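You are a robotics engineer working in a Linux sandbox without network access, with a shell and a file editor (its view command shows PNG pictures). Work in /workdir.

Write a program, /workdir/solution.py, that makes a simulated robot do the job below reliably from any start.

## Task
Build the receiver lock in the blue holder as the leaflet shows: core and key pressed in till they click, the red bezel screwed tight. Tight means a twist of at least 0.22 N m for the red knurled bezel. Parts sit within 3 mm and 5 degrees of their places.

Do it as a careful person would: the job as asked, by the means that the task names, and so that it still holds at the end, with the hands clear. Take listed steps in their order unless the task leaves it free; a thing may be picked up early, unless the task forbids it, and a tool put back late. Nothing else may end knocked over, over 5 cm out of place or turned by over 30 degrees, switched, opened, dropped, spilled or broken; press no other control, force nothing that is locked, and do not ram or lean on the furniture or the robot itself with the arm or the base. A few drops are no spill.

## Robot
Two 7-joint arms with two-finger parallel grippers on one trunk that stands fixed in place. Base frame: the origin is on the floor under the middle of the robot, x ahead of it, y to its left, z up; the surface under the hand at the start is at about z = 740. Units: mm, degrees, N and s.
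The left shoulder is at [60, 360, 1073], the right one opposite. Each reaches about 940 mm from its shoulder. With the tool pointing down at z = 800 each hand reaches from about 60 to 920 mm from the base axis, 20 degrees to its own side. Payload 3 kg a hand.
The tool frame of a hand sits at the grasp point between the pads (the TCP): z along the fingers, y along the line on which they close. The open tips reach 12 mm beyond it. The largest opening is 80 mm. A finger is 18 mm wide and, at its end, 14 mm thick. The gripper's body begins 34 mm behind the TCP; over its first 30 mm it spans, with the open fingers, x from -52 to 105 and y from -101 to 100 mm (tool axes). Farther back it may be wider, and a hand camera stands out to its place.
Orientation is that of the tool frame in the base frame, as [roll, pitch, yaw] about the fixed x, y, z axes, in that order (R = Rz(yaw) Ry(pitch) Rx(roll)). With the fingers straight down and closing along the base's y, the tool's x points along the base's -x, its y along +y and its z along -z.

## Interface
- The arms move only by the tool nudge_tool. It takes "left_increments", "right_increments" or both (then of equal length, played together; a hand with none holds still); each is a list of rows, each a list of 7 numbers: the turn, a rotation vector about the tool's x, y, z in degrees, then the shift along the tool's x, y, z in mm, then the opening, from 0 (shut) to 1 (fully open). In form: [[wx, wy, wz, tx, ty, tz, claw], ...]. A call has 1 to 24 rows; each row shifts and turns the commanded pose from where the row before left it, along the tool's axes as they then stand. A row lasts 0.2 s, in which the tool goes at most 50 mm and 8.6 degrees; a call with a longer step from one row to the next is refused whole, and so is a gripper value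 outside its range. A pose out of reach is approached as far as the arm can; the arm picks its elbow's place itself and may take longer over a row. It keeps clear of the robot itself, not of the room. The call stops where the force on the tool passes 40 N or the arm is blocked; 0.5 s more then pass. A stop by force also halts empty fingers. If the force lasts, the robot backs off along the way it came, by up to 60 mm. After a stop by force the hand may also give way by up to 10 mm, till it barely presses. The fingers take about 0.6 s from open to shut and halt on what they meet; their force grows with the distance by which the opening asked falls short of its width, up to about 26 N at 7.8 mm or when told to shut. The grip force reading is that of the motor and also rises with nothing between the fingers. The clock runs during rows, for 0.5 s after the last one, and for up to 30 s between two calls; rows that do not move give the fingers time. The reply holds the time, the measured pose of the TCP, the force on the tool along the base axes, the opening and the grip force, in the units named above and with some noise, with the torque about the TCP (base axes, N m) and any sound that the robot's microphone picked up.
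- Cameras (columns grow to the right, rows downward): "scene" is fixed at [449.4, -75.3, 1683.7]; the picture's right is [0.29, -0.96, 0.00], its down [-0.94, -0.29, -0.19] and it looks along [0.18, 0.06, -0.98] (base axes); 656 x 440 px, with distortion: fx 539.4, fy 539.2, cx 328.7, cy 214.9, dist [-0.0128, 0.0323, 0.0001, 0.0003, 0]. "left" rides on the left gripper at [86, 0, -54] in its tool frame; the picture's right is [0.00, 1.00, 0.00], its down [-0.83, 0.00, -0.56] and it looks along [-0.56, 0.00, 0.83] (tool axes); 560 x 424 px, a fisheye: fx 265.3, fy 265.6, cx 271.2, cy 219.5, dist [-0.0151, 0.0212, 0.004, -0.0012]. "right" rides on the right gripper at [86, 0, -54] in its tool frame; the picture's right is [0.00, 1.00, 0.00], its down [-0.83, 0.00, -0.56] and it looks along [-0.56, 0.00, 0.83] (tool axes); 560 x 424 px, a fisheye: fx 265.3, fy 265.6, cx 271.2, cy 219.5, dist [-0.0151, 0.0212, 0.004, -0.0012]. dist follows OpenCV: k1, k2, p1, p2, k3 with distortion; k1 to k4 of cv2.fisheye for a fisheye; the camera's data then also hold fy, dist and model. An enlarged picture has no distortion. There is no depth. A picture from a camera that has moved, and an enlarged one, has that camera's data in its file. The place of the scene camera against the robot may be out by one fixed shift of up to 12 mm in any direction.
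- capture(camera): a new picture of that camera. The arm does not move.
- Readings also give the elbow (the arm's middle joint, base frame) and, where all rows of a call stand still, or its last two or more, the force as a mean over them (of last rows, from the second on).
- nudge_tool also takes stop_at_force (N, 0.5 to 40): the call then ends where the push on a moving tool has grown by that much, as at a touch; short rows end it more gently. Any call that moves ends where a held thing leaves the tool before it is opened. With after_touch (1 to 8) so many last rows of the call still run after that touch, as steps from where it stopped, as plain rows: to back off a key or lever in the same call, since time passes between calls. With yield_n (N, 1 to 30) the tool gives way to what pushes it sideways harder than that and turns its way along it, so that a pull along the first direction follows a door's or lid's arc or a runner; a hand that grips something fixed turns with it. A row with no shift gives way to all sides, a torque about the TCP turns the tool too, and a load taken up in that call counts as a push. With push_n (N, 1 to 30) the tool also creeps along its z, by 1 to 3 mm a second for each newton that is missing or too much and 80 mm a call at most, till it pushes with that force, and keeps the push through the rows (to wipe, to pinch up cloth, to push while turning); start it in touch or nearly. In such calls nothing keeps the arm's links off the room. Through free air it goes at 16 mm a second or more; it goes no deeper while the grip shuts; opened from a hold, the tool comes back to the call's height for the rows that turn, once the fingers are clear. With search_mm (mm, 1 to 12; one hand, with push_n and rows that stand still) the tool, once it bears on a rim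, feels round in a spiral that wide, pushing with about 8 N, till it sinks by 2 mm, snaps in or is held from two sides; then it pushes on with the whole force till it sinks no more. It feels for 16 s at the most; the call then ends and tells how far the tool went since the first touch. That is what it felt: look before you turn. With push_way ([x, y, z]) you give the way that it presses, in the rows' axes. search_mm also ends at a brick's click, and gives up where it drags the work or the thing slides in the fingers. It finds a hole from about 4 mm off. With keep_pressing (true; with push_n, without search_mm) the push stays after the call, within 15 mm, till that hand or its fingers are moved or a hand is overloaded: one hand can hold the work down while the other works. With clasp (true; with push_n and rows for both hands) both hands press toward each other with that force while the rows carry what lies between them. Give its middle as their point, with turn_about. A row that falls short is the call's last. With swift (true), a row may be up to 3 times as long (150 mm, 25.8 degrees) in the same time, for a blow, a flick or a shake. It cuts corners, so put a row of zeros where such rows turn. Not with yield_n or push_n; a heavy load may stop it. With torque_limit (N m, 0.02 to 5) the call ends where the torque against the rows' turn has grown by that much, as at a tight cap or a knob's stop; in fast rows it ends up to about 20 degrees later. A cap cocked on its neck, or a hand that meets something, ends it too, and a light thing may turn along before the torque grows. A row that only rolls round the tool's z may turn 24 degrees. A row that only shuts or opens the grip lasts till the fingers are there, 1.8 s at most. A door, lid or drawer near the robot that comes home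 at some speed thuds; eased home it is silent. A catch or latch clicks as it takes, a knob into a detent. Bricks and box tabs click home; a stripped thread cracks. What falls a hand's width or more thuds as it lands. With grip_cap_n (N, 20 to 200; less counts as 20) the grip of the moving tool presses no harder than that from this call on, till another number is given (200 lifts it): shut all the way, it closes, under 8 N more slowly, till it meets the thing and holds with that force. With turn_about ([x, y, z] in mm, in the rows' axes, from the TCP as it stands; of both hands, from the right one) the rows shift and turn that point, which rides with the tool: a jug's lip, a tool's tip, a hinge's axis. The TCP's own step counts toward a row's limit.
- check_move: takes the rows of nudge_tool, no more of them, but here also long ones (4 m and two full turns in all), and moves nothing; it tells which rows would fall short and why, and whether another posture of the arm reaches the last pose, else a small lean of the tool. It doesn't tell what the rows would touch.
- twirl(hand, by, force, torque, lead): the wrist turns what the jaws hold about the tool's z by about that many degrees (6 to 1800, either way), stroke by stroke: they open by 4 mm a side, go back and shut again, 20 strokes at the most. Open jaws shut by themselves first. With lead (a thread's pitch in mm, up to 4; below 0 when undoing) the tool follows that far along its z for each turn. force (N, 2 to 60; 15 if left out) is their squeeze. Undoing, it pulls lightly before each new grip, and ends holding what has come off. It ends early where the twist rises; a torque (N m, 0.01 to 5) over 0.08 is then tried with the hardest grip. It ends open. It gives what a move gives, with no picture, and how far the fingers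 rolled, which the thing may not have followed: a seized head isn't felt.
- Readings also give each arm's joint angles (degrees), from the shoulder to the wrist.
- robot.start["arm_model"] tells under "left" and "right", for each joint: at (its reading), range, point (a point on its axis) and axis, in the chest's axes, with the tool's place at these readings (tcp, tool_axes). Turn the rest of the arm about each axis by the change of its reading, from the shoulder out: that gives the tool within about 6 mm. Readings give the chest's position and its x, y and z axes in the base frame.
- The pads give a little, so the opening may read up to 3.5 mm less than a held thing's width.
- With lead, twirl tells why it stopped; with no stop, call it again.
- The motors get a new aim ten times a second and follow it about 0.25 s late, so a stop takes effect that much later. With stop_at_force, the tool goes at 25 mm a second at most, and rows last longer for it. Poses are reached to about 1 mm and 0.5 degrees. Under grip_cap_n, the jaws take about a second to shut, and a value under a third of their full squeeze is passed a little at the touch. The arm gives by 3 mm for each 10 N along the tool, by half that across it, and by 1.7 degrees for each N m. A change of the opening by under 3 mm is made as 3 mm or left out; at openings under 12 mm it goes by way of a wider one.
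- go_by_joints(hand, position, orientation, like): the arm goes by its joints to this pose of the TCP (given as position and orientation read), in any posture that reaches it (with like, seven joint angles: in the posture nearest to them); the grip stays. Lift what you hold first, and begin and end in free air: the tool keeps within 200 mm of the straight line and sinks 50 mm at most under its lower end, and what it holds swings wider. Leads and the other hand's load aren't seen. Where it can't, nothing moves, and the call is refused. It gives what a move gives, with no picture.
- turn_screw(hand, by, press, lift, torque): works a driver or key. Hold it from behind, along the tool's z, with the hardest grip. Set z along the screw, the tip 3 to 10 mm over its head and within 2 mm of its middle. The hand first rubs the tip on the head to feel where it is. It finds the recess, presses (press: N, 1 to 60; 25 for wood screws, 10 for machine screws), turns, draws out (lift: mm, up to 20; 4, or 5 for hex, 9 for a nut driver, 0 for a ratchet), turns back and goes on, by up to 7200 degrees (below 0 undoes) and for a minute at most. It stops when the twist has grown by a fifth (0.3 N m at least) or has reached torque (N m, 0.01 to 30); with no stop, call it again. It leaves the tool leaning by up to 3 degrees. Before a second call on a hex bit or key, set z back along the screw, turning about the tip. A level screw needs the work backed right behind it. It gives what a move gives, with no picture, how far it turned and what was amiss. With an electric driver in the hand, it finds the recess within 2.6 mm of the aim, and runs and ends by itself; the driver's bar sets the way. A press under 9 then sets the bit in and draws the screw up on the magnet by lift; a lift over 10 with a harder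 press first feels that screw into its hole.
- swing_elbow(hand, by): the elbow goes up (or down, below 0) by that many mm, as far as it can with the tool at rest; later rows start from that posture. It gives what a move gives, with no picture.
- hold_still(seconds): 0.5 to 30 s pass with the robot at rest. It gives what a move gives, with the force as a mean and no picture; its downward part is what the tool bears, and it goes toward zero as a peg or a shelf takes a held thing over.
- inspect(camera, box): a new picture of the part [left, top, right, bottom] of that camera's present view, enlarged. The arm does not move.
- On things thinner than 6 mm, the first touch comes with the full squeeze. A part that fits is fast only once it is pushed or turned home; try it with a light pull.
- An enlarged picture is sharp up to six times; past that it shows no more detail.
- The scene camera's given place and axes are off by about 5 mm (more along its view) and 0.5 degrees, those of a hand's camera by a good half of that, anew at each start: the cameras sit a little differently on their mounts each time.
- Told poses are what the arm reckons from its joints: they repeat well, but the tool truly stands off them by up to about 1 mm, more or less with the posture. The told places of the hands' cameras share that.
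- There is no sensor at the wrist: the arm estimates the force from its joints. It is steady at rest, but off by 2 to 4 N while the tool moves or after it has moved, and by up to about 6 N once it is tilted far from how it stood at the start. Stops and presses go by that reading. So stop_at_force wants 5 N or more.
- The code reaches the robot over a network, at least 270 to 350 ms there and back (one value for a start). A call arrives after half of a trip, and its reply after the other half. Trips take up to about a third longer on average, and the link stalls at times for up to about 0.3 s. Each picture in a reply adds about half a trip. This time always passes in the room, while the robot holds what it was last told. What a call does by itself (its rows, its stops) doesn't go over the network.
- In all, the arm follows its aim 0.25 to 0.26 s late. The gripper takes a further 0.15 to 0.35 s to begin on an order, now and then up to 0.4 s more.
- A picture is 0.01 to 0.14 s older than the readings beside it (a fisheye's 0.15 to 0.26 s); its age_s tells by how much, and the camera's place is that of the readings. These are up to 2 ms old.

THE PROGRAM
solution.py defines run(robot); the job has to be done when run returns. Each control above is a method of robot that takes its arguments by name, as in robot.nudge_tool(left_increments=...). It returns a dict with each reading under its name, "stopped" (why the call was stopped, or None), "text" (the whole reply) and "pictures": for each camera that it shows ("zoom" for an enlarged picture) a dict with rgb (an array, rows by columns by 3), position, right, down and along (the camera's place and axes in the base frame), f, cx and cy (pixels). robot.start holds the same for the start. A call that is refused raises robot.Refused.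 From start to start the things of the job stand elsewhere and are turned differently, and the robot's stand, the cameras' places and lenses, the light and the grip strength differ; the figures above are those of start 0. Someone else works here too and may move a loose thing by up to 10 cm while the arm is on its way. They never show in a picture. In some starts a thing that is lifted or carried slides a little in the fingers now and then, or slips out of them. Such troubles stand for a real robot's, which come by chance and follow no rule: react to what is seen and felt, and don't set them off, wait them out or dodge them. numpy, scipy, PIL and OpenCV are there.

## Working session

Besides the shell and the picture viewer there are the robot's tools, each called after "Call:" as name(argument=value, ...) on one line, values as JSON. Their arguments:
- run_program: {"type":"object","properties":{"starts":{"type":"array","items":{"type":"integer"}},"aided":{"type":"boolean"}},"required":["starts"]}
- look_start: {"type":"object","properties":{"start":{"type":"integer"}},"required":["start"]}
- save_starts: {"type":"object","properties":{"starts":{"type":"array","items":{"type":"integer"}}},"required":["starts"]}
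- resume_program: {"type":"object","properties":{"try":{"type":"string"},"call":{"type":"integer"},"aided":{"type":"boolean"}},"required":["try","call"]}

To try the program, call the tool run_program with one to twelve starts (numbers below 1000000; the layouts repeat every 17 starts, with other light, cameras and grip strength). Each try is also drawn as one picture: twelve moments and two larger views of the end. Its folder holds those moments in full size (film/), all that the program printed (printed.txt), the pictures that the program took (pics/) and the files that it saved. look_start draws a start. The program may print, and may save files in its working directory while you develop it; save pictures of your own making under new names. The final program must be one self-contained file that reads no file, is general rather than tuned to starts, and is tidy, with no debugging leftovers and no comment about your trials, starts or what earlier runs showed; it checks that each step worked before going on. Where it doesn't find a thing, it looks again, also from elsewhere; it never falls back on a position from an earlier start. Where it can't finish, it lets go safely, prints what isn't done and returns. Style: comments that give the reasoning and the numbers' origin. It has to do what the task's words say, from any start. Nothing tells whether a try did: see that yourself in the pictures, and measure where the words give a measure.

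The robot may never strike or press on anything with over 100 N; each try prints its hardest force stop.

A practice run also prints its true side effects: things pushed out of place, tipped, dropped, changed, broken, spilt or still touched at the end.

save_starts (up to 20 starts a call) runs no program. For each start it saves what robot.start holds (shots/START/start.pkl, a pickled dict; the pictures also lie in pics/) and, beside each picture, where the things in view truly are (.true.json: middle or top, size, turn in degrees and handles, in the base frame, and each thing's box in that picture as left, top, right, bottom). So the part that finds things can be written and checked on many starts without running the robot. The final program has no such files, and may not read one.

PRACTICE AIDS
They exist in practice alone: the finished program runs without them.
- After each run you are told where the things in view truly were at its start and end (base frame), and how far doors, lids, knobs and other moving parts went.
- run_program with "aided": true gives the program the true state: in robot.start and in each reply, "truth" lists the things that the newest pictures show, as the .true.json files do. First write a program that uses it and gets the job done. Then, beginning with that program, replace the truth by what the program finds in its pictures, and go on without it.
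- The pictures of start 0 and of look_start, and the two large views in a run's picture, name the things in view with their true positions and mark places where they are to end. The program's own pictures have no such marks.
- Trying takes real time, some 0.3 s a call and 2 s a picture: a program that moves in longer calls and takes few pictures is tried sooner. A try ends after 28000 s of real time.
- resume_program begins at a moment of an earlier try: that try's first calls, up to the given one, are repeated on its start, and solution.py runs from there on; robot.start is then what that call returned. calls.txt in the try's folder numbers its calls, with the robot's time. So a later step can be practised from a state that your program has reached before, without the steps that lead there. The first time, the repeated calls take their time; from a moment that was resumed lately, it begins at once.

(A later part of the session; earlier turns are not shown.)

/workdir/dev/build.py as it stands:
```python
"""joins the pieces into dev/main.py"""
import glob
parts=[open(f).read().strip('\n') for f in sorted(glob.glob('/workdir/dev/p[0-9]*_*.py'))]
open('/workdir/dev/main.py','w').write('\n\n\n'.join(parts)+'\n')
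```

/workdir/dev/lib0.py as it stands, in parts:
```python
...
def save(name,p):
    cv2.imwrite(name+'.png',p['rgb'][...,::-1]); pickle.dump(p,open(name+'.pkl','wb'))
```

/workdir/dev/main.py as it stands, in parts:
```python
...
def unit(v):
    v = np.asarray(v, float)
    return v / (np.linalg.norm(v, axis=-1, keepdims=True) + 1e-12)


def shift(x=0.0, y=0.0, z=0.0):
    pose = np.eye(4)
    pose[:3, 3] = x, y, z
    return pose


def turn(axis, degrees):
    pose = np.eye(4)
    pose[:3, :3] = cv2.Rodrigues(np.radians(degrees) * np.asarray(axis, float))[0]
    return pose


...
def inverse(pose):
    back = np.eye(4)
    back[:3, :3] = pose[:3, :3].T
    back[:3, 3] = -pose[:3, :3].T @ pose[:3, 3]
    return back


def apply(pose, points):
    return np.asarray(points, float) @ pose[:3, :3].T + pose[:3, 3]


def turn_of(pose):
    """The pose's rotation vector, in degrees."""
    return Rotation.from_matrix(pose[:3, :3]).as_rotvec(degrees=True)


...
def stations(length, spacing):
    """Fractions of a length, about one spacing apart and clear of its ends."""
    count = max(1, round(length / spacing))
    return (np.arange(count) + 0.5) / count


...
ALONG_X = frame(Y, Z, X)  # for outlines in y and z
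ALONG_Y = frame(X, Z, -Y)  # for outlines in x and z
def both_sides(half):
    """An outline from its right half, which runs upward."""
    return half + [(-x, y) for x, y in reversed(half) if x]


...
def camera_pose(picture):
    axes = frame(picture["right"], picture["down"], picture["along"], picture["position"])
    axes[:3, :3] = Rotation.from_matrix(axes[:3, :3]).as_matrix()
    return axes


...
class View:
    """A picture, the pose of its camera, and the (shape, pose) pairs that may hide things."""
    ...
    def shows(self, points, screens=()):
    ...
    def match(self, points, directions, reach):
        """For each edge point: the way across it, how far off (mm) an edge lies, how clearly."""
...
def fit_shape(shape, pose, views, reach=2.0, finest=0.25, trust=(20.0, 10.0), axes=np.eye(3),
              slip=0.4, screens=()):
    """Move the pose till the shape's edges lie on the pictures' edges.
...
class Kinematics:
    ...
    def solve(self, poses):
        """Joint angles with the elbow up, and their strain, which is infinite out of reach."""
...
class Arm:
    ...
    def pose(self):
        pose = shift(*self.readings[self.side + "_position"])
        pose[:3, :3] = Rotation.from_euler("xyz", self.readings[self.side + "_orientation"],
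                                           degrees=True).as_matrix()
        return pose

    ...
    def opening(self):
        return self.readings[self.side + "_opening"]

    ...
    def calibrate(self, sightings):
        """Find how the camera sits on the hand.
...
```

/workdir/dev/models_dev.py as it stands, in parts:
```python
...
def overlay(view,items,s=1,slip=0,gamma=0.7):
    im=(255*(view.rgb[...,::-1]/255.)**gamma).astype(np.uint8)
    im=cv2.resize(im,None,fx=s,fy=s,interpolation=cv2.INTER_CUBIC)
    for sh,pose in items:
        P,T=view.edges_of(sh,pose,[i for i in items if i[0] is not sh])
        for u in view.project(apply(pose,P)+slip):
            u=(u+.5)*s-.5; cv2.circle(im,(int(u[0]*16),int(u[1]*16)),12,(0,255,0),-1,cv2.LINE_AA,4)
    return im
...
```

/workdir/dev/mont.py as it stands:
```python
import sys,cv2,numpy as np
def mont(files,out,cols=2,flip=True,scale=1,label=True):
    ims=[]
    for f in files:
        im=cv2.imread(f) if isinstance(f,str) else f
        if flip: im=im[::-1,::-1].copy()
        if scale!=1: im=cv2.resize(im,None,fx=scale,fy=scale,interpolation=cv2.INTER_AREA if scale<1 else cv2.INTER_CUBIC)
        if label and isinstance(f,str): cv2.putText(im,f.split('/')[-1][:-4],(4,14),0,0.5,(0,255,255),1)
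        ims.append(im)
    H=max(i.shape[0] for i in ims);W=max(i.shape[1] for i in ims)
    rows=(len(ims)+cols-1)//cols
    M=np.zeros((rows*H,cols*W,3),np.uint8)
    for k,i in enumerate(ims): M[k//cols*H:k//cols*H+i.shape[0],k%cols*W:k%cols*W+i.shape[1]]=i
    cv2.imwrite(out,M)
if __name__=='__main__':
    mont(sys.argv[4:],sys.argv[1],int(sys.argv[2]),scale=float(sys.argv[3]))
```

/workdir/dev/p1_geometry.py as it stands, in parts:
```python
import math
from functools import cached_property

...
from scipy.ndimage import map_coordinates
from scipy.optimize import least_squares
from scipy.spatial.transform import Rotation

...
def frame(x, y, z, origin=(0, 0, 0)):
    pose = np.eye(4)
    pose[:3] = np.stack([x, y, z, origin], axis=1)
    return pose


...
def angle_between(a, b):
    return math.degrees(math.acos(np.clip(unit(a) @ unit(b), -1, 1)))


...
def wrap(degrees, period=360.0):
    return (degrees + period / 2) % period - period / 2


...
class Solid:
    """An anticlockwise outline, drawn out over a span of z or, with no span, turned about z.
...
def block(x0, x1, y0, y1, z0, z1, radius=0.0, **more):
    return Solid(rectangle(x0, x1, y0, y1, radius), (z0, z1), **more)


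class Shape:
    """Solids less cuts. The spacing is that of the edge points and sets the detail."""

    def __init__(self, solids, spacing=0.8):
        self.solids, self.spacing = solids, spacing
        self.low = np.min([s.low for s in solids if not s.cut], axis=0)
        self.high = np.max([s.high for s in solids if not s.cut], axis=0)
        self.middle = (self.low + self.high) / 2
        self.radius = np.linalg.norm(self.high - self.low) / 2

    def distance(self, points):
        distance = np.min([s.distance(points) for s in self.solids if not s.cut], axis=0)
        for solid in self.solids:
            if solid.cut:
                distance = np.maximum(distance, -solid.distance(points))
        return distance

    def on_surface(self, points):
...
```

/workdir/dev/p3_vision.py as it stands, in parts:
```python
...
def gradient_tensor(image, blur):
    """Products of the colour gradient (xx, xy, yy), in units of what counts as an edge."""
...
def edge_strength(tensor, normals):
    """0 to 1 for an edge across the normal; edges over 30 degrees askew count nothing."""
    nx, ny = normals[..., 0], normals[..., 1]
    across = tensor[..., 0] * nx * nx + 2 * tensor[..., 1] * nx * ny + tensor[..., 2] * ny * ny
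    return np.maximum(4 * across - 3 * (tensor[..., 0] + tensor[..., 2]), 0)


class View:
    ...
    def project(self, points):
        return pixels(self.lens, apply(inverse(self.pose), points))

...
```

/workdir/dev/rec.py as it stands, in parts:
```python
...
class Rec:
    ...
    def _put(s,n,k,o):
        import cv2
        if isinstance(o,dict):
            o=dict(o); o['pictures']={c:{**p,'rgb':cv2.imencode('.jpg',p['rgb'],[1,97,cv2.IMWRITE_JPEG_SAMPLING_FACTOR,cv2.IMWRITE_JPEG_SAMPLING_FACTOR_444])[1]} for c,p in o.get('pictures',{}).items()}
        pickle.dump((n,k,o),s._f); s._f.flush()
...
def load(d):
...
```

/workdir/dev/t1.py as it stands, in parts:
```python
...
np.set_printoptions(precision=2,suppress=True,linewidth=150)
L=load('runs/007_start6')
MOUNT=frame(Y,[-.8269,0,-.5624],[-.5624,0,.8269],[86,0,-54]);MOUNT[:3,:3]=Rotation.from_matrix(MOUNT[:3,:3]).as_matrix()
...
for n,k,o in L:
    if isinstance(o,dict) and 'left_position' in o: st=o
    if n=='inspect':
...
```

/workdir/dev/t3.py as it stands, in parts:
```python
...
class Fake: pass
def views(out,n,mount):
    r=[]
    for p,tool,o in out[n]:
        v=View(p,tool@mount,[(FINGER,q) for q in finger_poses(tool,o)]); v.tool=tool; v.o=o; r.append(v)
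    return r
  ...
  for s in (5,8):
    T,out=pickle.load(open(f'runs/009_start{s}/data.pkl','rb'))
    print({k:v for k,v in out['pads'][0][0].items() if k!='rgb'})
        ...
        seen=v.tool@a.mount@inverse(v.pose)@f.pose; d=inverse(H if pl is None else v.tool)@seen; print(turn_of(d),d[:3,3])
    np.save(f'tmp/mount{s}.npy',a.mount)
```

View /workdir/tmp/a.png

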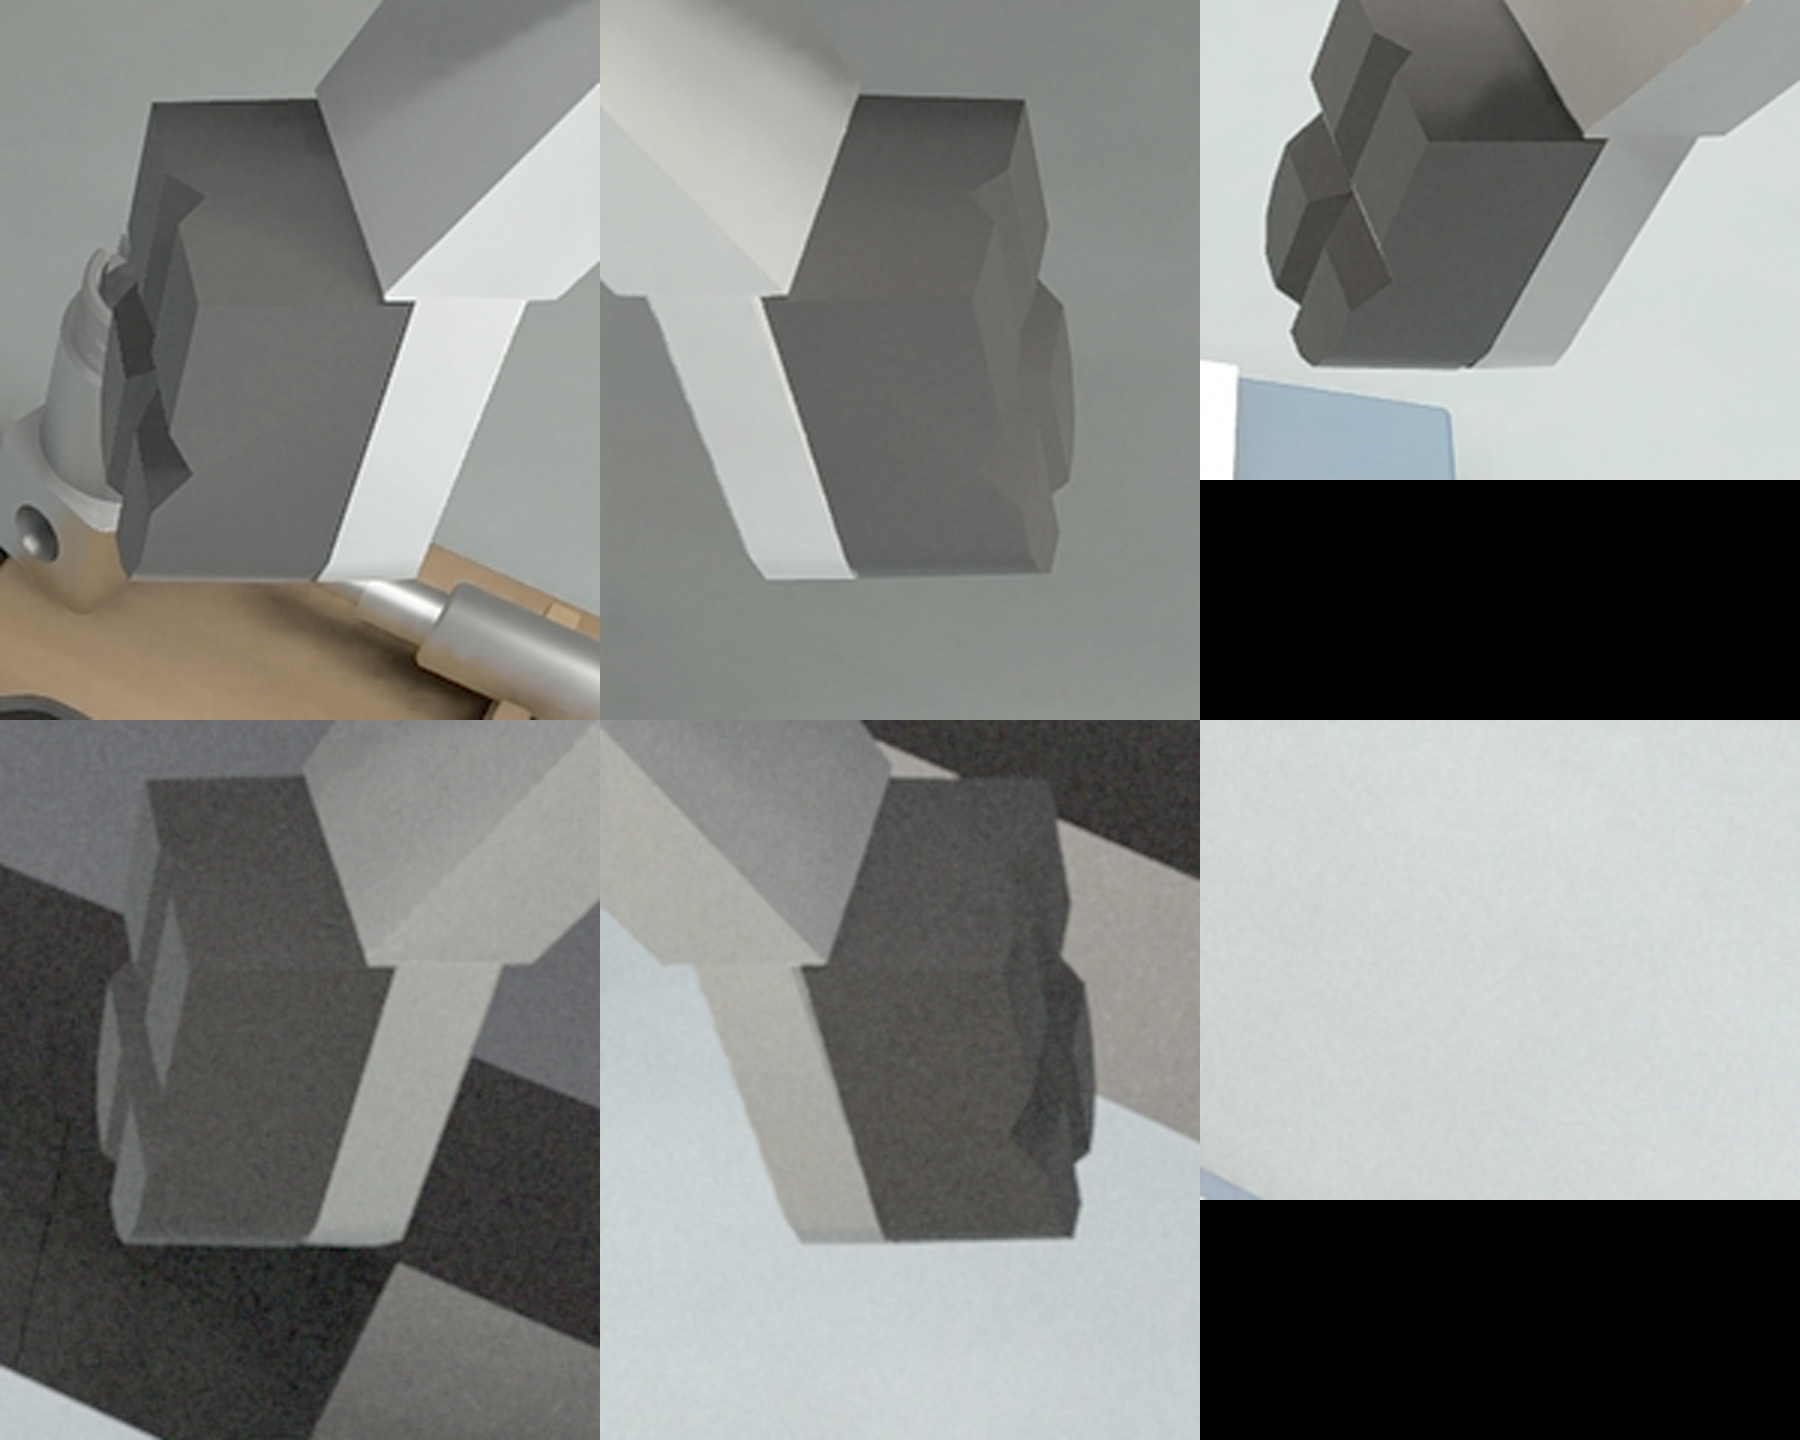

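```bash
cd /workdir && cat > dev/t5.py <<'EOF'
from t3 import *
from rec import load
class Lines:
    spacing=0.5
    def __init__(s,segs):
        P=[];D=[]
        for a,b in segs:
            a,b=np.array(a,float),np.array(b,float)
            for f in stations(np.linalg.norm(b-a),s.spacing): P.append(a+f*(b-a));D.append(unit(b-a))
        s.P,s.D=np.array(P),np.array(D); s.middle=np.zeros(3)
    def edges_from(s,eye): return s.P,s.D
def segs(p,o):
    a,b,c,w,z0,zt,g=p; out=[]
    for k in (-1,1):
        y=lambda v:k*(o/2+v)
        out+=[((-w+1,y(a),z0),(w-1,y(a),z0)),((w,y(b),z0+1),(w,y(b),7)),((w,y(c),z0+1),(w,y(c),7)),
              ((-w,y(0.5),z0),(-w,y(a-.5),z0)),((w,y(0.5),z0),(w,y(b-.3),z0)),((w,y(1),zt),(w,y(c-1),zt))]
        if o>10: out+=[((-w+1,y(g),z0),(-3,y(g),z0))]
    return out
p=np.array([7.9,9.7,14.5,8.75,-5.6,10.5,0])
# sets of (pad views, holder views, holder pose)
sets=[]
for s in (5,8):
    T,out=pickle.load(open(f'runs/009_start{s}/data.pkl','rb'))
    pv=views(out,'pads',MOUNT)
    for v in pv: v.screens=[]
    sets.append([pv,views(out,'holder',MOUNT),shift(*T['holder']['centre'][:2],740)@turn(Z,T['holder']['yaw']),np.load(f'tmp/mount{s}.npy')])
V={'left':[],'right':[]}
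for n,k,o in load('runs/007_start6'):
    if isinstance(o,dict) and 'left_position' in o: st=o
    if n=='inspect':
        pic=o['pictures']['zoom'];h=k['camera']; tool=camera_pose(pic)@inverse(MOUNT); tool[:3,3]=st[h+'_position']
        v=View(pic,tool@MOUNT); v.tool=tool; v.o=st[h+'_opening']; V[h].append(v)
print([(len(V[h]),[v.o for v in V[h]]) for h in V])
sets.append([V['right'][12:],V['right'][:12],shift(622,-81,740)@turn(Z,-17),MOUNT])
sets.append([V['left'][11:],V['left'][:11],shift(622,-81,740)@turn(Z,-17),MOUNT])
for S in sets:
    for it in range(2):
        sg=[]
        for v in S[1]:
            v.pose=v.tool@S[3]
            f=fit_shape(HOLDER,S[2],[v],reach=4 if it==0 else 1.5,finest=0.4,trust=(0.5,3),slip=0.01); f=fit_shape(HOLDER,f.pose,[v],reach=.6,finest=0.4,slip=0.01); sg.append((HOLDER,f,v,None))
        a=Fake(); S[2]=Arm.calibrate(a,sg); S[3]=a.mount
    d=inverse(MOUNT)@a.mount; print('holder only: mount',turn_of(d),d[:3,3],'holder',turn_of(S[2]),S[2][:3,3],[round(x[1].share,2) for x in sg])
    for v in S[0]: v.pose=v.tool@S[3]
off=np.zeros((len(sets),3))
for w in (2,1.5,1,.6,.4,.3,.25,.25):
    J=[];r=[];W=[]
    for i,S in enumerate(sets):
        for v in S[0]:
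            sh=Lines(segs(p,v.o)); P=apply(v.tool,sh.P+off[i]); ok=v.shows(P)
            ways,gap,m,l=v.match(P,sh.D@v.tool[:3,:3].T,w); wl=ways@v.tool[:3,:3]
            rows=np.zeros((len(P),len(p)+off.size)); rows[:,len(p)+3*i:len(p)+3*i+3]=wl
            for j in range(len(p)):
                q=p.copy();q[j]+=1e-4; s2=Lines(segs(q,v.o))
                if len(s2.P)!=len(sh.P): q[j]-=2e-4; s2=Lines(segs(q,v.o)); rows[:,j]=-((s2.P-sh.P)*wl).sum(1)/1e-4
                else: rows[:,j]=((s2.P-sh.P)*wl).sum(1)/1e-4
            J.append(rows);r.append(gap);W.append(ok*m*l/(1+(gap/w*2)**2)/w**2)
    J,r,W=np.vstack(J),np.concatenate(r),np.concatenate(W)
    A=J.T@(J*W[:,None]);b=J.T@(W*r); A+=np.diag([.1]*len(p)+[1/.7**2]*off.size); b[len(p):]-=off.ravel()/.7**2
    d=np.linalg.solve(A,b); p+=d[:len(p)]; off+=d[len(p):].reshape(-1,3); print(p,off.ravel())
ims=[]
for i,S in enumerate(sets):
    for v in S[0][:3]: ims.append(overlay(v,[(Lines(segs(p,v.o)),v.tool@shift(*off[i]))]))
mont(ims,'tmp/a.png',6,scale=.6)
for s,i in ((5,0),(8,1)): np.save(f'tmp/mount{s}b.npy',shift(*-off[i])@sets[i][3])
EOF
python3 dev/t5.py
```

```text
[(14, [80.0, 80.0, 80.0, 80.0, 80.0, 80.0, 80.0, 80.0, 80.0, 80.0, 80.0, 80.0, 40.0, 8.0]), (15, [80.0, 80.0, 80.0, 80.0, 80.0, 80.0, 80.0, 80.0, 80.0, 80.0, 80.0, 80.0, 80.0, 40.0, 8.0])]
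holder only: mount [ 0.26  0.2  -0.06] [-0.05 -2.41  0.24] holder [  0.24  -0.09 -10.81] [ 654.57 -177.14  739.68] [np.float64(0.66), np.float64(0.67), np.float64(0.69), np.float64(0.57), np.float64(0.59)]
holder only: mount [ 0.2   0.06 -0.06] [-0.52  2.42  2.53] holder [  0.01  -0.21 -73.04] [ 606.12 -201.56  741.51] [np.float64(0.7), np.float64(0.79), np.float64(0.78), np.float64(0.6), np.float64(0.74)]
holder only: mount [0.16 0.04 0.13] [-1.06  0.09  1.6 ] holder [  0.04  -0.19 -17.4 ] [623.09 -82.11 739.9 ] [np.float64(0.68), np.float64(0.63), np.float64(0.55), np.float64(0.74), np.float64(0.67), np.float64(0.65), np.float64(0.64), np.float64(0.6), np.float64(0.68), np.float64(0.58), np.float64(0.62), np.float64(0.63)]
holder only: mount [0.16 0.09 0.19] [-2.39 -1.51 -1.67] holder [  0.13  -0.11 -17.31] [622.08 -81.43 739.52] [np.float64(0.59), np.float64(0.53), np.float64(0.68), np.float64(0.67), np.float64(0.61), np.float64(0.61), np.float64(0.58), np.float64(0.65), np.float64(0.57), np.float64(0.61), np.float64(0.62)]
[ 7.98  9.21 14.11  8.68 -6.17  9.18 -0.4 ] [ 0.26  0.01  0.25  0.43 -0.11 -0.29  0.49 -0.07 -0.15  0.33 -0.12  0.1 ]
[ 8.01  9.15 14.02  8.68 -6.41  8.69 -0.48] [ 0.42  0.02  0.45  0.41 -0.15 -0.8   0.69 -0.08 -0.    0.43 -0.14  0.31]
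[ 8.09  9.24 14.11  8.65 -6.44  8.7  -0.41] [ 0.33  0.03  0.52  0.36 -0.17 -1.02  0.61 -0.08  0.08  0.31 -0.14  0.42]
[ 8.16  9.34 14.22  8.63 -6.38  8.82 -0.3 ] [ 0.19  0.04  0.52  0.26 -0.16 -1.08  0.45 -0.08  0.1   0.14 -0.13  0.46]
[ 8.17  9.36 14.25  8.62 -6.37  8.85 -0.24] [ 0.15  0.05  0.52  0.24 -0.16 -1.09  0.42 -0.08  0.1   0.1  -0.13  0.47]
[ 8.17  9.37 14.26  8.61 -6.37  8.86 -0.22] [ 0.13  0.05  0.52  0.24 -0.16 -1.1   0.42 -0.08  0.1   0.1  -0.13  0.47]
[ 8.16  9.38 14.28  8.6  -6.38  8.87 -0.21] [ 0.12  0.05  0.52  0.25 -0.16 -1.09  0.42 -0.07  0.1   0.1  -0.13  0.47]
[ 8.16  9.39 14.29  8.59 -6.38  8.87 -0.21] [ 0.12  0.05  0.52  0.25 -0.16 -1.09  0.42 -0.07  0.1   0.11 -0.13  0.47]
```

View /workdir/tmp/a.png

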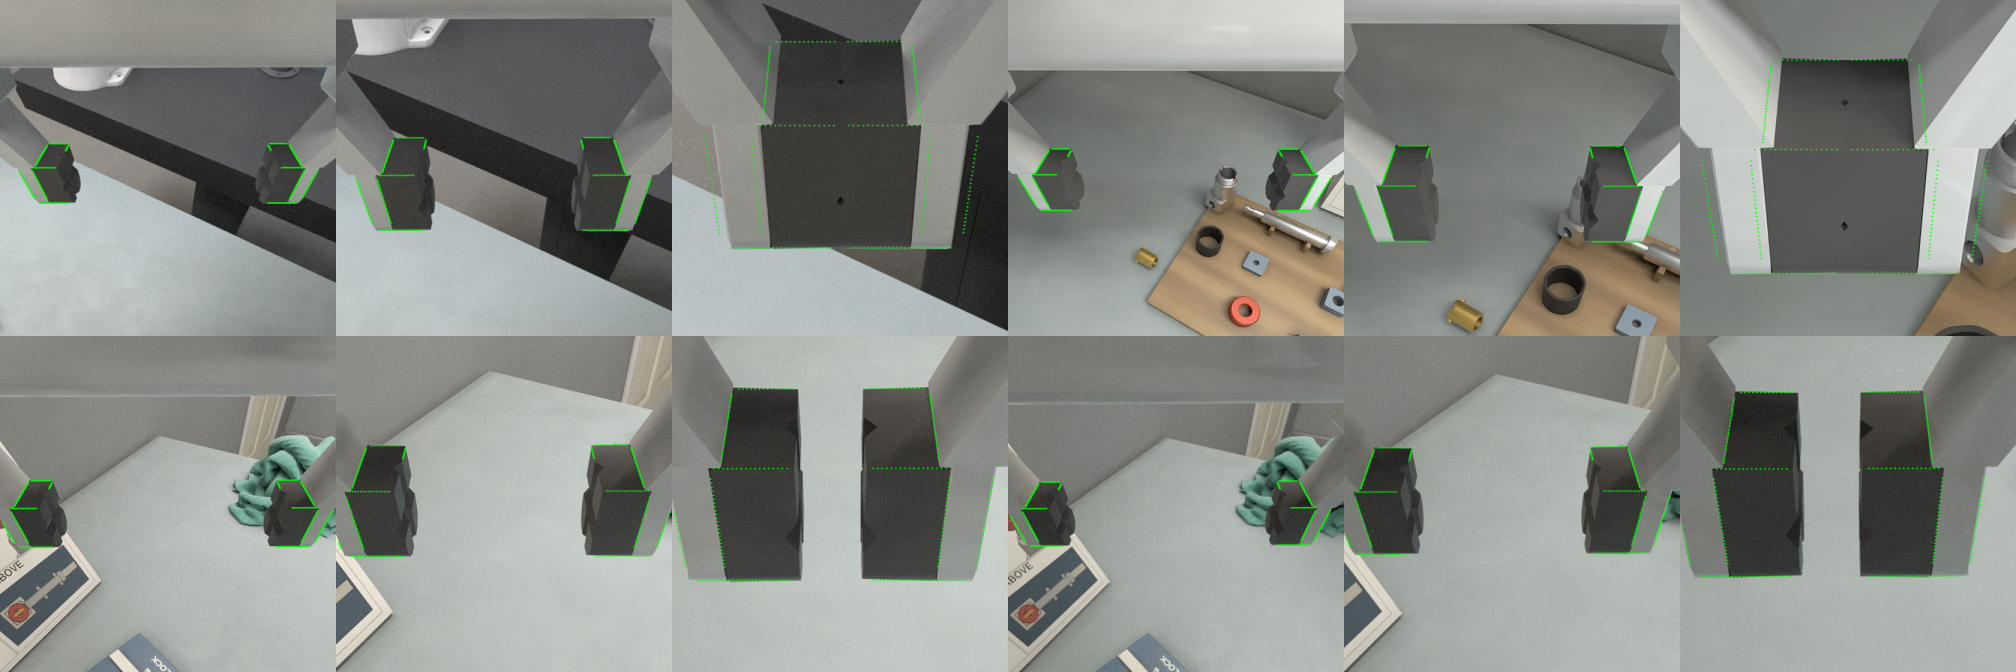

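```bash
cd /workdir
python3 - <<'EOF'
import sys; sys.path.insert(0,'dev')
from mont import mont
import cv2
ims=[]
for k in range(17):
    ims.append(cv2.resize(cv2.imread(f'shots/{k}/pics/000_scene.png'),(394,264),interpolation=cv2.INTER_AREA))
mont(ims,'tmp/a.png',5,flip=False)
EOF
```

```text
(no output)
```

View /workdir/tmp/a.png

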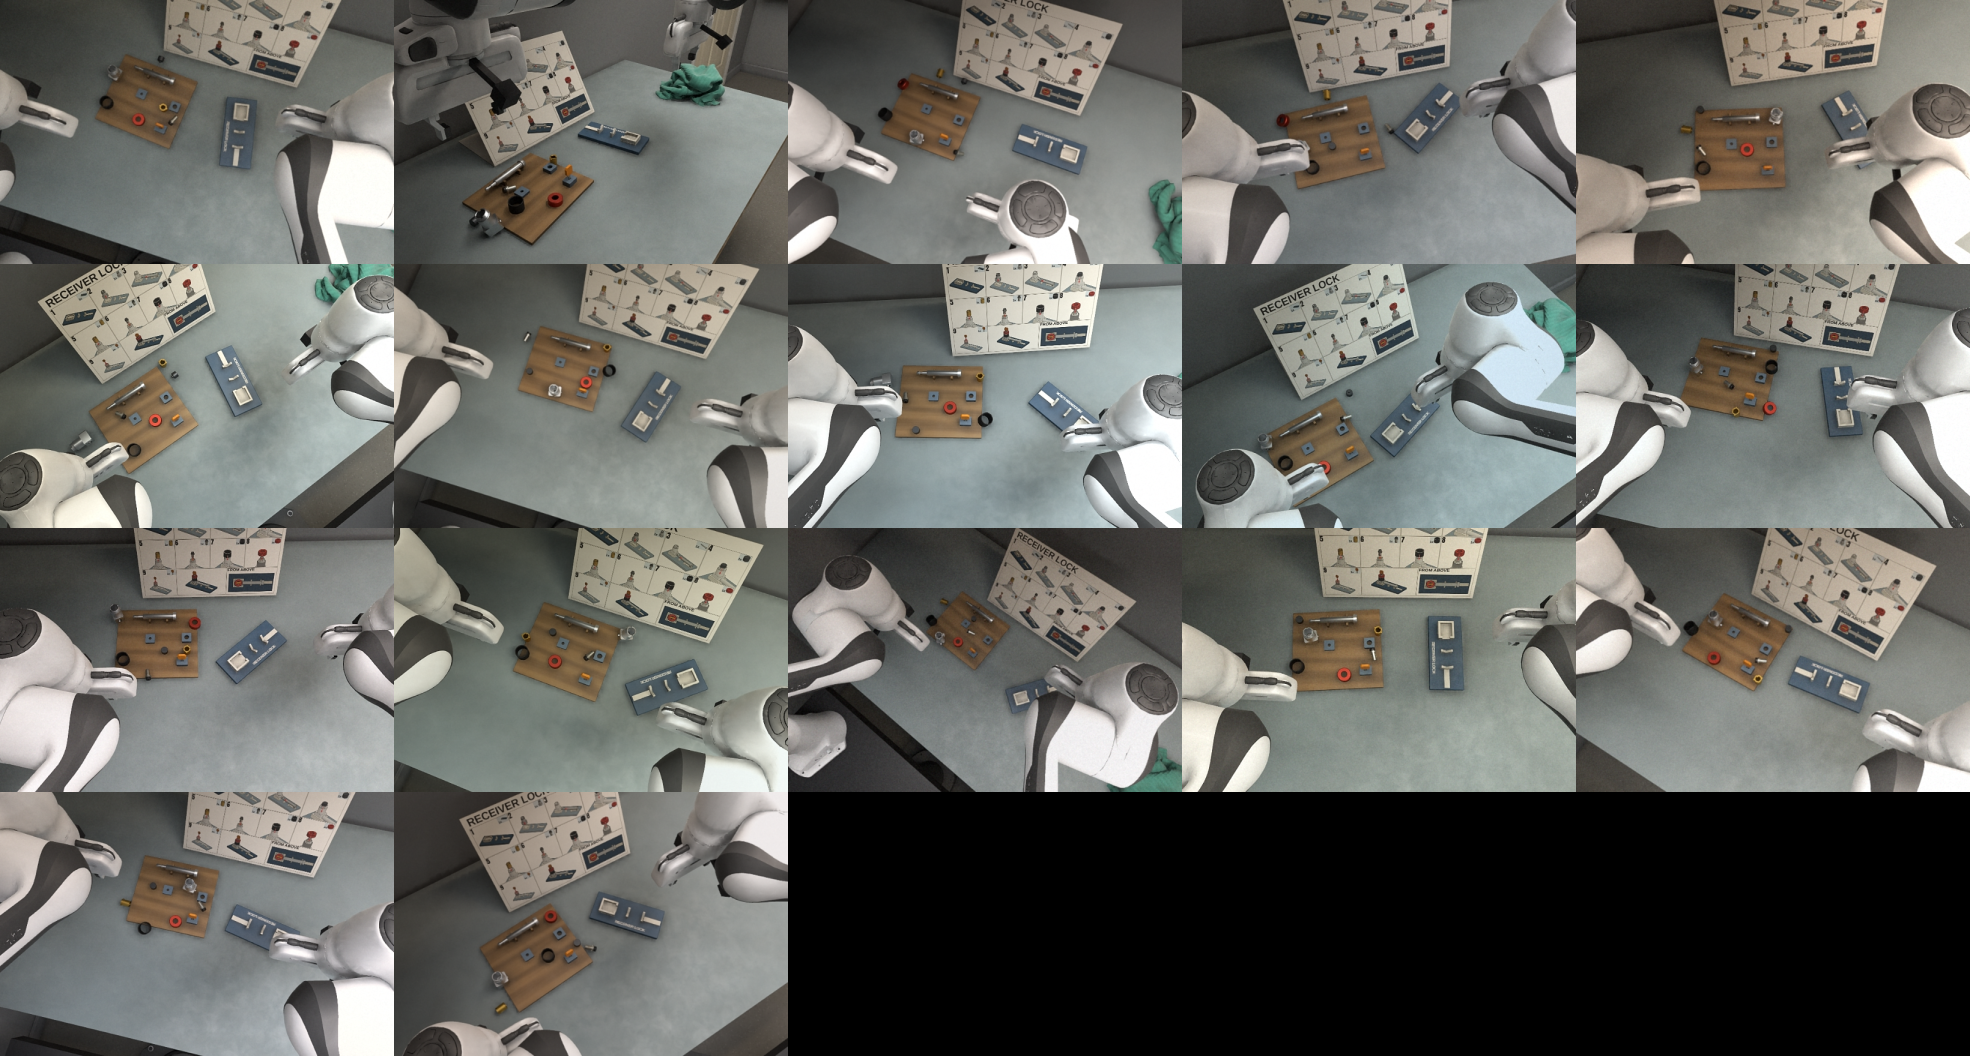

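```bash
cd /workdir && python3 - <<'EOF'
import re
s=open('dev/p1_geometry.py').read()
s=s.replace('''    """Solids less cuts. The spacing is that of the edge points and sets the detail."""

    def __init__(self, solids, spacing=0.8):
        self.solids, self.spacing = solids, spacing
''','''    """Solids less cuts.

    The spacing is that of the edge points and sets the detail. The period is the turn about z
    after which the shape looks the same; it is 0 for a round one.
    """

    def __init__(self, solids, spacing=0.8, period=360):
        self.solids, self.spacing, self.period = solids, spacing, period
''')
s=s.replace("from functools import cached_property","from functools import cache, cached_property")
s=s.replace("from scipy.optimize import least_squares","from scipy.optimize import least_squares\nfrom scipy.sparse import csr_matrix")
open('dev/p1_geometry.py','w').write(s)
s=open('dev/p3_vision.py').read()
s+='''

@cache
def template(shape, tilt, roll):
    """Up to 100 edge points, their headings and the length that each stands for.

    The shape is rolled about its z, tilted about x and seen down the z axis from 250 mm.
    """
    attitude = turn(X, tilt) @ turn(Z, roll) @ shift(*-shape.middle)
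    points, directions = shape.edges_from(apply(inverse(attitude), 250 * Z))
    step = math.ceil(len(points) / 100)
    points, ahead = (apply(attitude, p[::step]) for p in (points, points + directions))
    points, ahead = (p[:, :2] / (1 - p[:, 2:] / 250) for p in (points, ahead))
    dx, dy = (ahead - points).T
    return points, np.arctan2(dy, dx), step * shape.spacing * np.hypot(dx, dy)


def guess_poses(shape, view, centre, spread, count=6, tilts=(0, 180)):
    """Rough poses, best first, for a shape whose middle shows within the spread of the centre.

    All attitudes whose axis leans by so many degrees (tilts) are tried, in steps of 10 to 15
    degrees, on a grid that is as coarse as these steps.
    """
    back = unit(view.eye - centre)
    side = unit(np.cross(back, [0.1, 1, 0.05]))
    plane = frame(side, np.cross(back, side), back, centre)
    cell = shape.radius / 16
    reach = math.ceil(spread / cell)
    half = reach + 19
    steps = (np.arange(3 * (2 * half + 1)) - 3 * half - 1) * cell / 3
    grid = np.stack([*np.meshgrid(steps, steps), np.zeros((len(steps),) * 2)], axis=-1)
    places = view.project(apply(plane, grid))
    coarseness = np.linalg.norm(places[0, 0] - places[-1, -1]) / len(steps)
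    rgb = cv2.GaussianBlur(view.rgb, (0, 0), 0.3 * coarseness)
    tensor = gradient_tensor(cv2.remap(rgb, places.astype(np.float32), None, cv2.INTER_LINEAR,
                                       borderMode=cv2.BORDER_REPLICATE), 0.8)
    maps = []
    for a in np.arange(12) * np.pi / 12:
        power = edge_strength(tensor, np.array([-math.sin(a), math.cos(a)])).astype(np.float32)
        power = cv2.dilate(power / (power + 2), np.ones((3, 3)))
        maps.append(cv2.GaussianBlur(power, (0, 0), 1.5)[1::3, 1::3])
    # One row for each heading and place of an edge point, one column for each shift of the shape.
    width = 2 * reach + 1
    table = np.lib.stride_tricks.sliding_window_view(np.array(maps), (width, width), axis=(1, 2))
    table = table.reshape(-1, width ** 2) - np.float32(0.25)
    spins = np.radians(np.arange(0, 360, 10))
    turns = np.array([plane @ turn(Z, math.degrees(spin)) for spin in spins])
    found = []
    for tilt in range(0, 181, 15):
        for roll in range(0, shape.period if 0 < tilt < 180 else 1, 15) or [0]:
            attitudes = turns @ turn(X, tilt) @ turn(Z, roll)
            lean = np.degrees(np.arccos(np.clip(attitudes[:, 2, 2], -1, 1)))
            kept = np.flatnonzero((lean > tilts[0] - 10) & (lean < tilts[1] + 10))
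            if not len(kept):
                continue
            points, headings, lengths = template(shape, tilt, roll)
            spots = (points @ [1, 1j]) * np.exp(1j * spins[kept, None]) / cell
            columns, rows = (np.clip(np.rint(v) + 19, 0, 38) for v in (spots.real, spots.imag))
            ways = np.rint((headings + spins[kept, None]) * 12 / np.pi) % 12
            index = ((ways * 39 + rows) * 39 + columns).astype(int).ravel()
            scores = csr_matrix((np.tile(lengths, len(kept)).astype(np.float32), index,
                                 len(points) * np.arange(len(kept) + 1)),
                                (len(kept), len(table))) @ table
            found += [(row.max(), row.argmax(), attitudes[k]) for k, row in zip(kept, scores)]
    poses = []
    for _, place, attitude in sorted(found, key=lambda entry: -entry[0])[:400]:
        row, column = np.array(divmod(place, width)) - reach
        pose = shift(*(cell * (column * plane[:3, 0] + row * plane[:3, 1]))) @ attitude \\
            @ shift(*-shape.middle)
        if all(difference(shape, pose, other) > 0.35 * shape.radius for other in poses):
            poses.append(pose)
            if len(poses) == count:
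                break
    return poses


def difference(shape, a, b):
    """About how far the shape's surface moves between two poses, its symmetry apart."""
    step = inverse(a) @ b
    lean = angle_between(step[:3, 2], Z)
    roll = wrap(math.degrees(math.atan2(step[1, 0] - step[0, 1], step[0, 0] + step[1, 1])),
                shape.period) if shape.period else 0
    return np.linalg.norm(apply(step, shape.middle) - shape.middle) \\
        + 0.7 * shape.radius * math.radians(math.hypot(lean, roll))
'''
open('dev/p3_vision.py','w').write(s)
EOF
cat > dev/parts_dev.py <<'EOF'
from models_dev import *
def shell(p):
    g=type('P',(),p)
    return Shape([block(-g.a,g.a,-g.b,g.b,0,g.h,radius=g.rad),
      Solid([(g.ri,g.h),(g.R,g.h),(g.R,g.z1-g.c1),(g.R-g.c1,g.z1),(g.rt,g.z1),(g.rt,60-g.c2),(g.rt-g.c2,60),(g.ri+g.c3,60),(g.ri,60-g.c3)]),
      Solid([(0,-g.a),(g.rh,-g.a),(g.rh,g.a),(0,g.a)],pose=shift(z=g.zh)@ALONG_X,cut=True),
      block(-g.nw,g.nw,9.8,g.rt-.05,g.nz,60.1,cut=True),block(-g.nw,g.nw,-g.rt+.05,-9.8,g.nz,60.1,cut=True)],period=180)
def pin(p):
    g=type('P',(),p)
    return Shape([Solid([(0,0),(g.r0,0),(g.r1,g.z0),(g.r1,g.z1),(g.r2,g.z1),(g.r2,g.z2),(g.r1,g.z2),(g.r1,g.z3),(g.r3-g.c,g.z3),(g.r3,g.z3+g.c),(g.r3,g.z4),(g.r4,g.z4),(g.r4,130-g.c2),(g.r4-g.c2,130),(0,130)])],1.0,0)
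def plunger(p):
    g=type('P',(),p)
    return Shape([Solid([(0,0),(g.r0-g.c0,0),(g.r0,g.c0),(g.r0,g.z0),(g.R-g.c1,g.z0),(g.R,g.z0+g.c1),(g.R,g.h-g.c2),(g.R-g.c2,g.h),(0,g.h)])],period=0)
def barrel(p):
    g=type('P',(),p)
    return Shape([Solid([(g.r,0),(g.R-g.c,0),(g.R,g.c),(g.R,26),(g.r+g.c2,26),(g.r,26-g.c2)]),
    block(-g.lw,g.lw,g.R-.3,g.ll,g.lz,26),block(-g.lw,g.lw,-g.ll,-g.R+.3,g.lz,26),
    block(6.2,g.R,-g.nw,g.nw,g.nz,26.1,cut=True),block(-g.R,-6.2,-g.nw,g.nw,g.nz,26.1,cut=True)],period=180)
def core(p):
    g=type('P',(),p)
    return Shape([Solid([(0,0),(g.r-g.c,0),(g.r,g.c),(g.r,g.g0),(g.r-.5,g.g0),(g.r-.5,g.g1),(g.r,g.g1),(g.r,g.f0),(g.F,g.f0),(g.F,g.f1),(g.H,g.f1),(g.H,32-g.c2),(g.H-g.c2,32),(0,32)]),
    block(6,g.ll,-g.lw,g.lw,g.lz,g.f0),block(-g.ll,-6,-g.lw,g.lw,g.lz,g.f0),block(-g.sl,g.sl,-g.sw,g.sw,26,32,cut=True)],period=180)
def boot(p):
    g=type('P',(),p)
    return Shape([Solid([(g.r,0),(g.R,0),(g.R,g.h),(g.r,g.h)])],period=0)
def bezel(p):
    g=type('P',(),p)
    return Shape([Solid([(13.3,0),(g.R,0),(g.R,g.h-g.c),(g.R-g.c,g.h),(g.r,g.h),(g.r,g.z),(13.3,g.z)])],period=0)
def key(p):
    g=type('P',(),p)
    return Shape([Solid(both_sides([(g.W-g.c0,g.z),(g.W,g.z+g.c0),(g.W,53-g.c1),(g.W-g.c1,53)]),(-g.t,g.t),ALONG_Y),
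    Solid(both_sides([(1,0),(g.b,3),(g.b,g.s),(g.S,g.s),(g.S,g.z)]),(-g.bt,g.bt),ALONG_Y)],period=180)
PAR=dict(shell=dict(a=18,b=15,h=24,rad=4,ri=10.2,R=14.5,z1=50,c1=.8,rt=13,c2=.6,c3=1,rh=6,zh=11,nw=2.5,nz=56),
 pin=dict(r0=3,r1=5,z0=2.5,z1=8,r2=3.2,z2=17,z3=30,r3=8,c=1,z4=122,r4=12,c2=1.5),
 plunger=dict(r0=3.2,c0=1,z0=5,R=9.8,c1=.8,h=19,c2=.6),
 barrel=dict(r=6.6,R=9.7,c=1,c2=.8,lw=2,ll=12.4,lz=22,nw=2,nz=22.5),
 core=dict(r=6.25,c=1.5,g0=3.5,g1=4.5,f0=21,F=9.5,f1=23,H=7.5,c2=.8,ll=9,lw=1.5,lz=18,sl=4,sw=1.5),
 boot=dict(r=15.2,R=17.5,h=26),bezel=dict(R=17.5,h=15,c=1.2,r=8.3,z=10),
 key=dict(W=12,c0=5,c1=5,z=26,t=3,b=3.2,s=23,S=6.5,bt=1))
BUILD={n:globals()[n] for n in PAR}
EOF
cat > dev/t6.py <<'EOF'
from t3 import *
from parts_dev import *
res={}
for s in (5,8):
    T,out=pickle.load(open(f'runs/009_start{s}/data.pkl','rb')); M=np.load(f'tmp/mount{s}b.npy'); ims=[]
    for n in PAR:
        sh=BUILD[n](PAR[n]); V=views(out,n,M); c=np.array(T[n]['centre']); best=None; t=time.time(); txt=[]
        for v in V[:2]:
            G=guess_poses(sh,v,c+[3,-2,0],8,4); t1=time.time()
            for g in G:
                f=fit_shape(sh,g,V,reach=3,finest=.3); txt.append(int(f.score))
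                if best is None or f.score>best.score: best=f
        print(s,n,txt,round(best.share,2),apply(best.pose,sh.middle)-c,best.pose[:3,2],round(time.time()-t,1),round(time.time()-t1,1))
        res[s,n]=best.pose
        ims+=[overlay(v,[(sh,best.pose)],slip=best.slips[i]) for i,v in enumerate(V)]
    mont(ims,f'tmp/parts{s}.png',8,scale=.44)
pickle.dump(res,open('tmp/poses.pkl','wb'))
EOF
python3 dev/build.py; python3 dev/t6.py
```

```text
5 shell [-623, -646, -685, -662, -589, -612, -639, -668] 0.11 [ 0.84  7.   -3.62] [-0.77  0.    0.64] 1.6 0.3
5 pin [-432, -344, -397, -414, -368, -408, -420, -350] 0.12 [ 2.9   0.7  -0.34] [ 0.07 -1.    0.  ] 0.7 0.2
5 plunger [180, -47, -83, -47, 182, -116, -50, -87] 0.68 [-0.88  0.18  0.14] [ 0.04 -1.    0.01] 0.7 0.1
5 barrel [307, 176, 182, 165, -87, -78, 308, -96] 0.64 [-0.21  0.02  0.33] [0. 0. 1.] 0.9 0.2
5 core [-195, -213, -197, -198, -153, -149, -143, -150] 0.22 [-0.53 -5.22 -3.33] [-0.88 -0.05  0.48] 1.0 0.2
5 boot [186, 193, -190, -145, 169, 170, -143, -152] 0.52 [-0.34  0.19  0.33] [-0.01 -0.01  1.  ] 0.8 0.2
5 bezel [242, 235, 225, -167, 209, -186, -177, -121] 0.55 [-0.6   0.06  2.09] [-0.02  0.    1.  ] 0.7 0.2
5 key [-148, -172, -179, -215, -110, -27, -157, -153] 0.31 [2.5  0.78 0.81] [-0.05 -0.03  1.  ] 0.7 0.1
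8 shell [486, 90, 84, 20, -87, -547, -491, 352] 0.55 [0.28 0.01 1.16] [-0. -0.  1.] 1.6 0.4
8 pin [-336, -417, -407, -333, -329, -412, -337, -379] 0.13 [ 0.41  0.1  -2.57] [-0.05 -1.   -0.07] 0.7 0.2
8 plunger [297, 298, 296, 168, 297, 174, -26, 297] 0.78 [ 0.31 -0.32  0.74] [-0.  0. -1.] 0.7 0.1
8 barrel [187, 164, 169, 133, 212, 79, 81, 33] 0.62 [ 0.04 -0.51  1.21] [ 0.02  1.   -0.  ] 0.9 0.1
8 core [163, 145, 197, 158, -236, -179, -248, -242] 0.54 [0.43 0.23 1.22] [0.08 0.97 0.25] 1.0 0.2
8 boot [162, 158, -153, -144, 183, 174, -181, -155] 0.51 [0.48 0.35 0.14] [-0.01 -0.02  1.  ] 0.8 0.2
8 bezel [304, 266, 280, -129, 274, -166, -184, -199] 0.59 [-0.56  0.09  2.41] [-0.01  0.    1.  ] 0.7 0.2
8 key [-172, -168, -187, -188, -162, 44, -159, -186] 0.42 [1.63 0.28 0.84] [ 0.01 -0.    1.  ] 0.8 0.1
```

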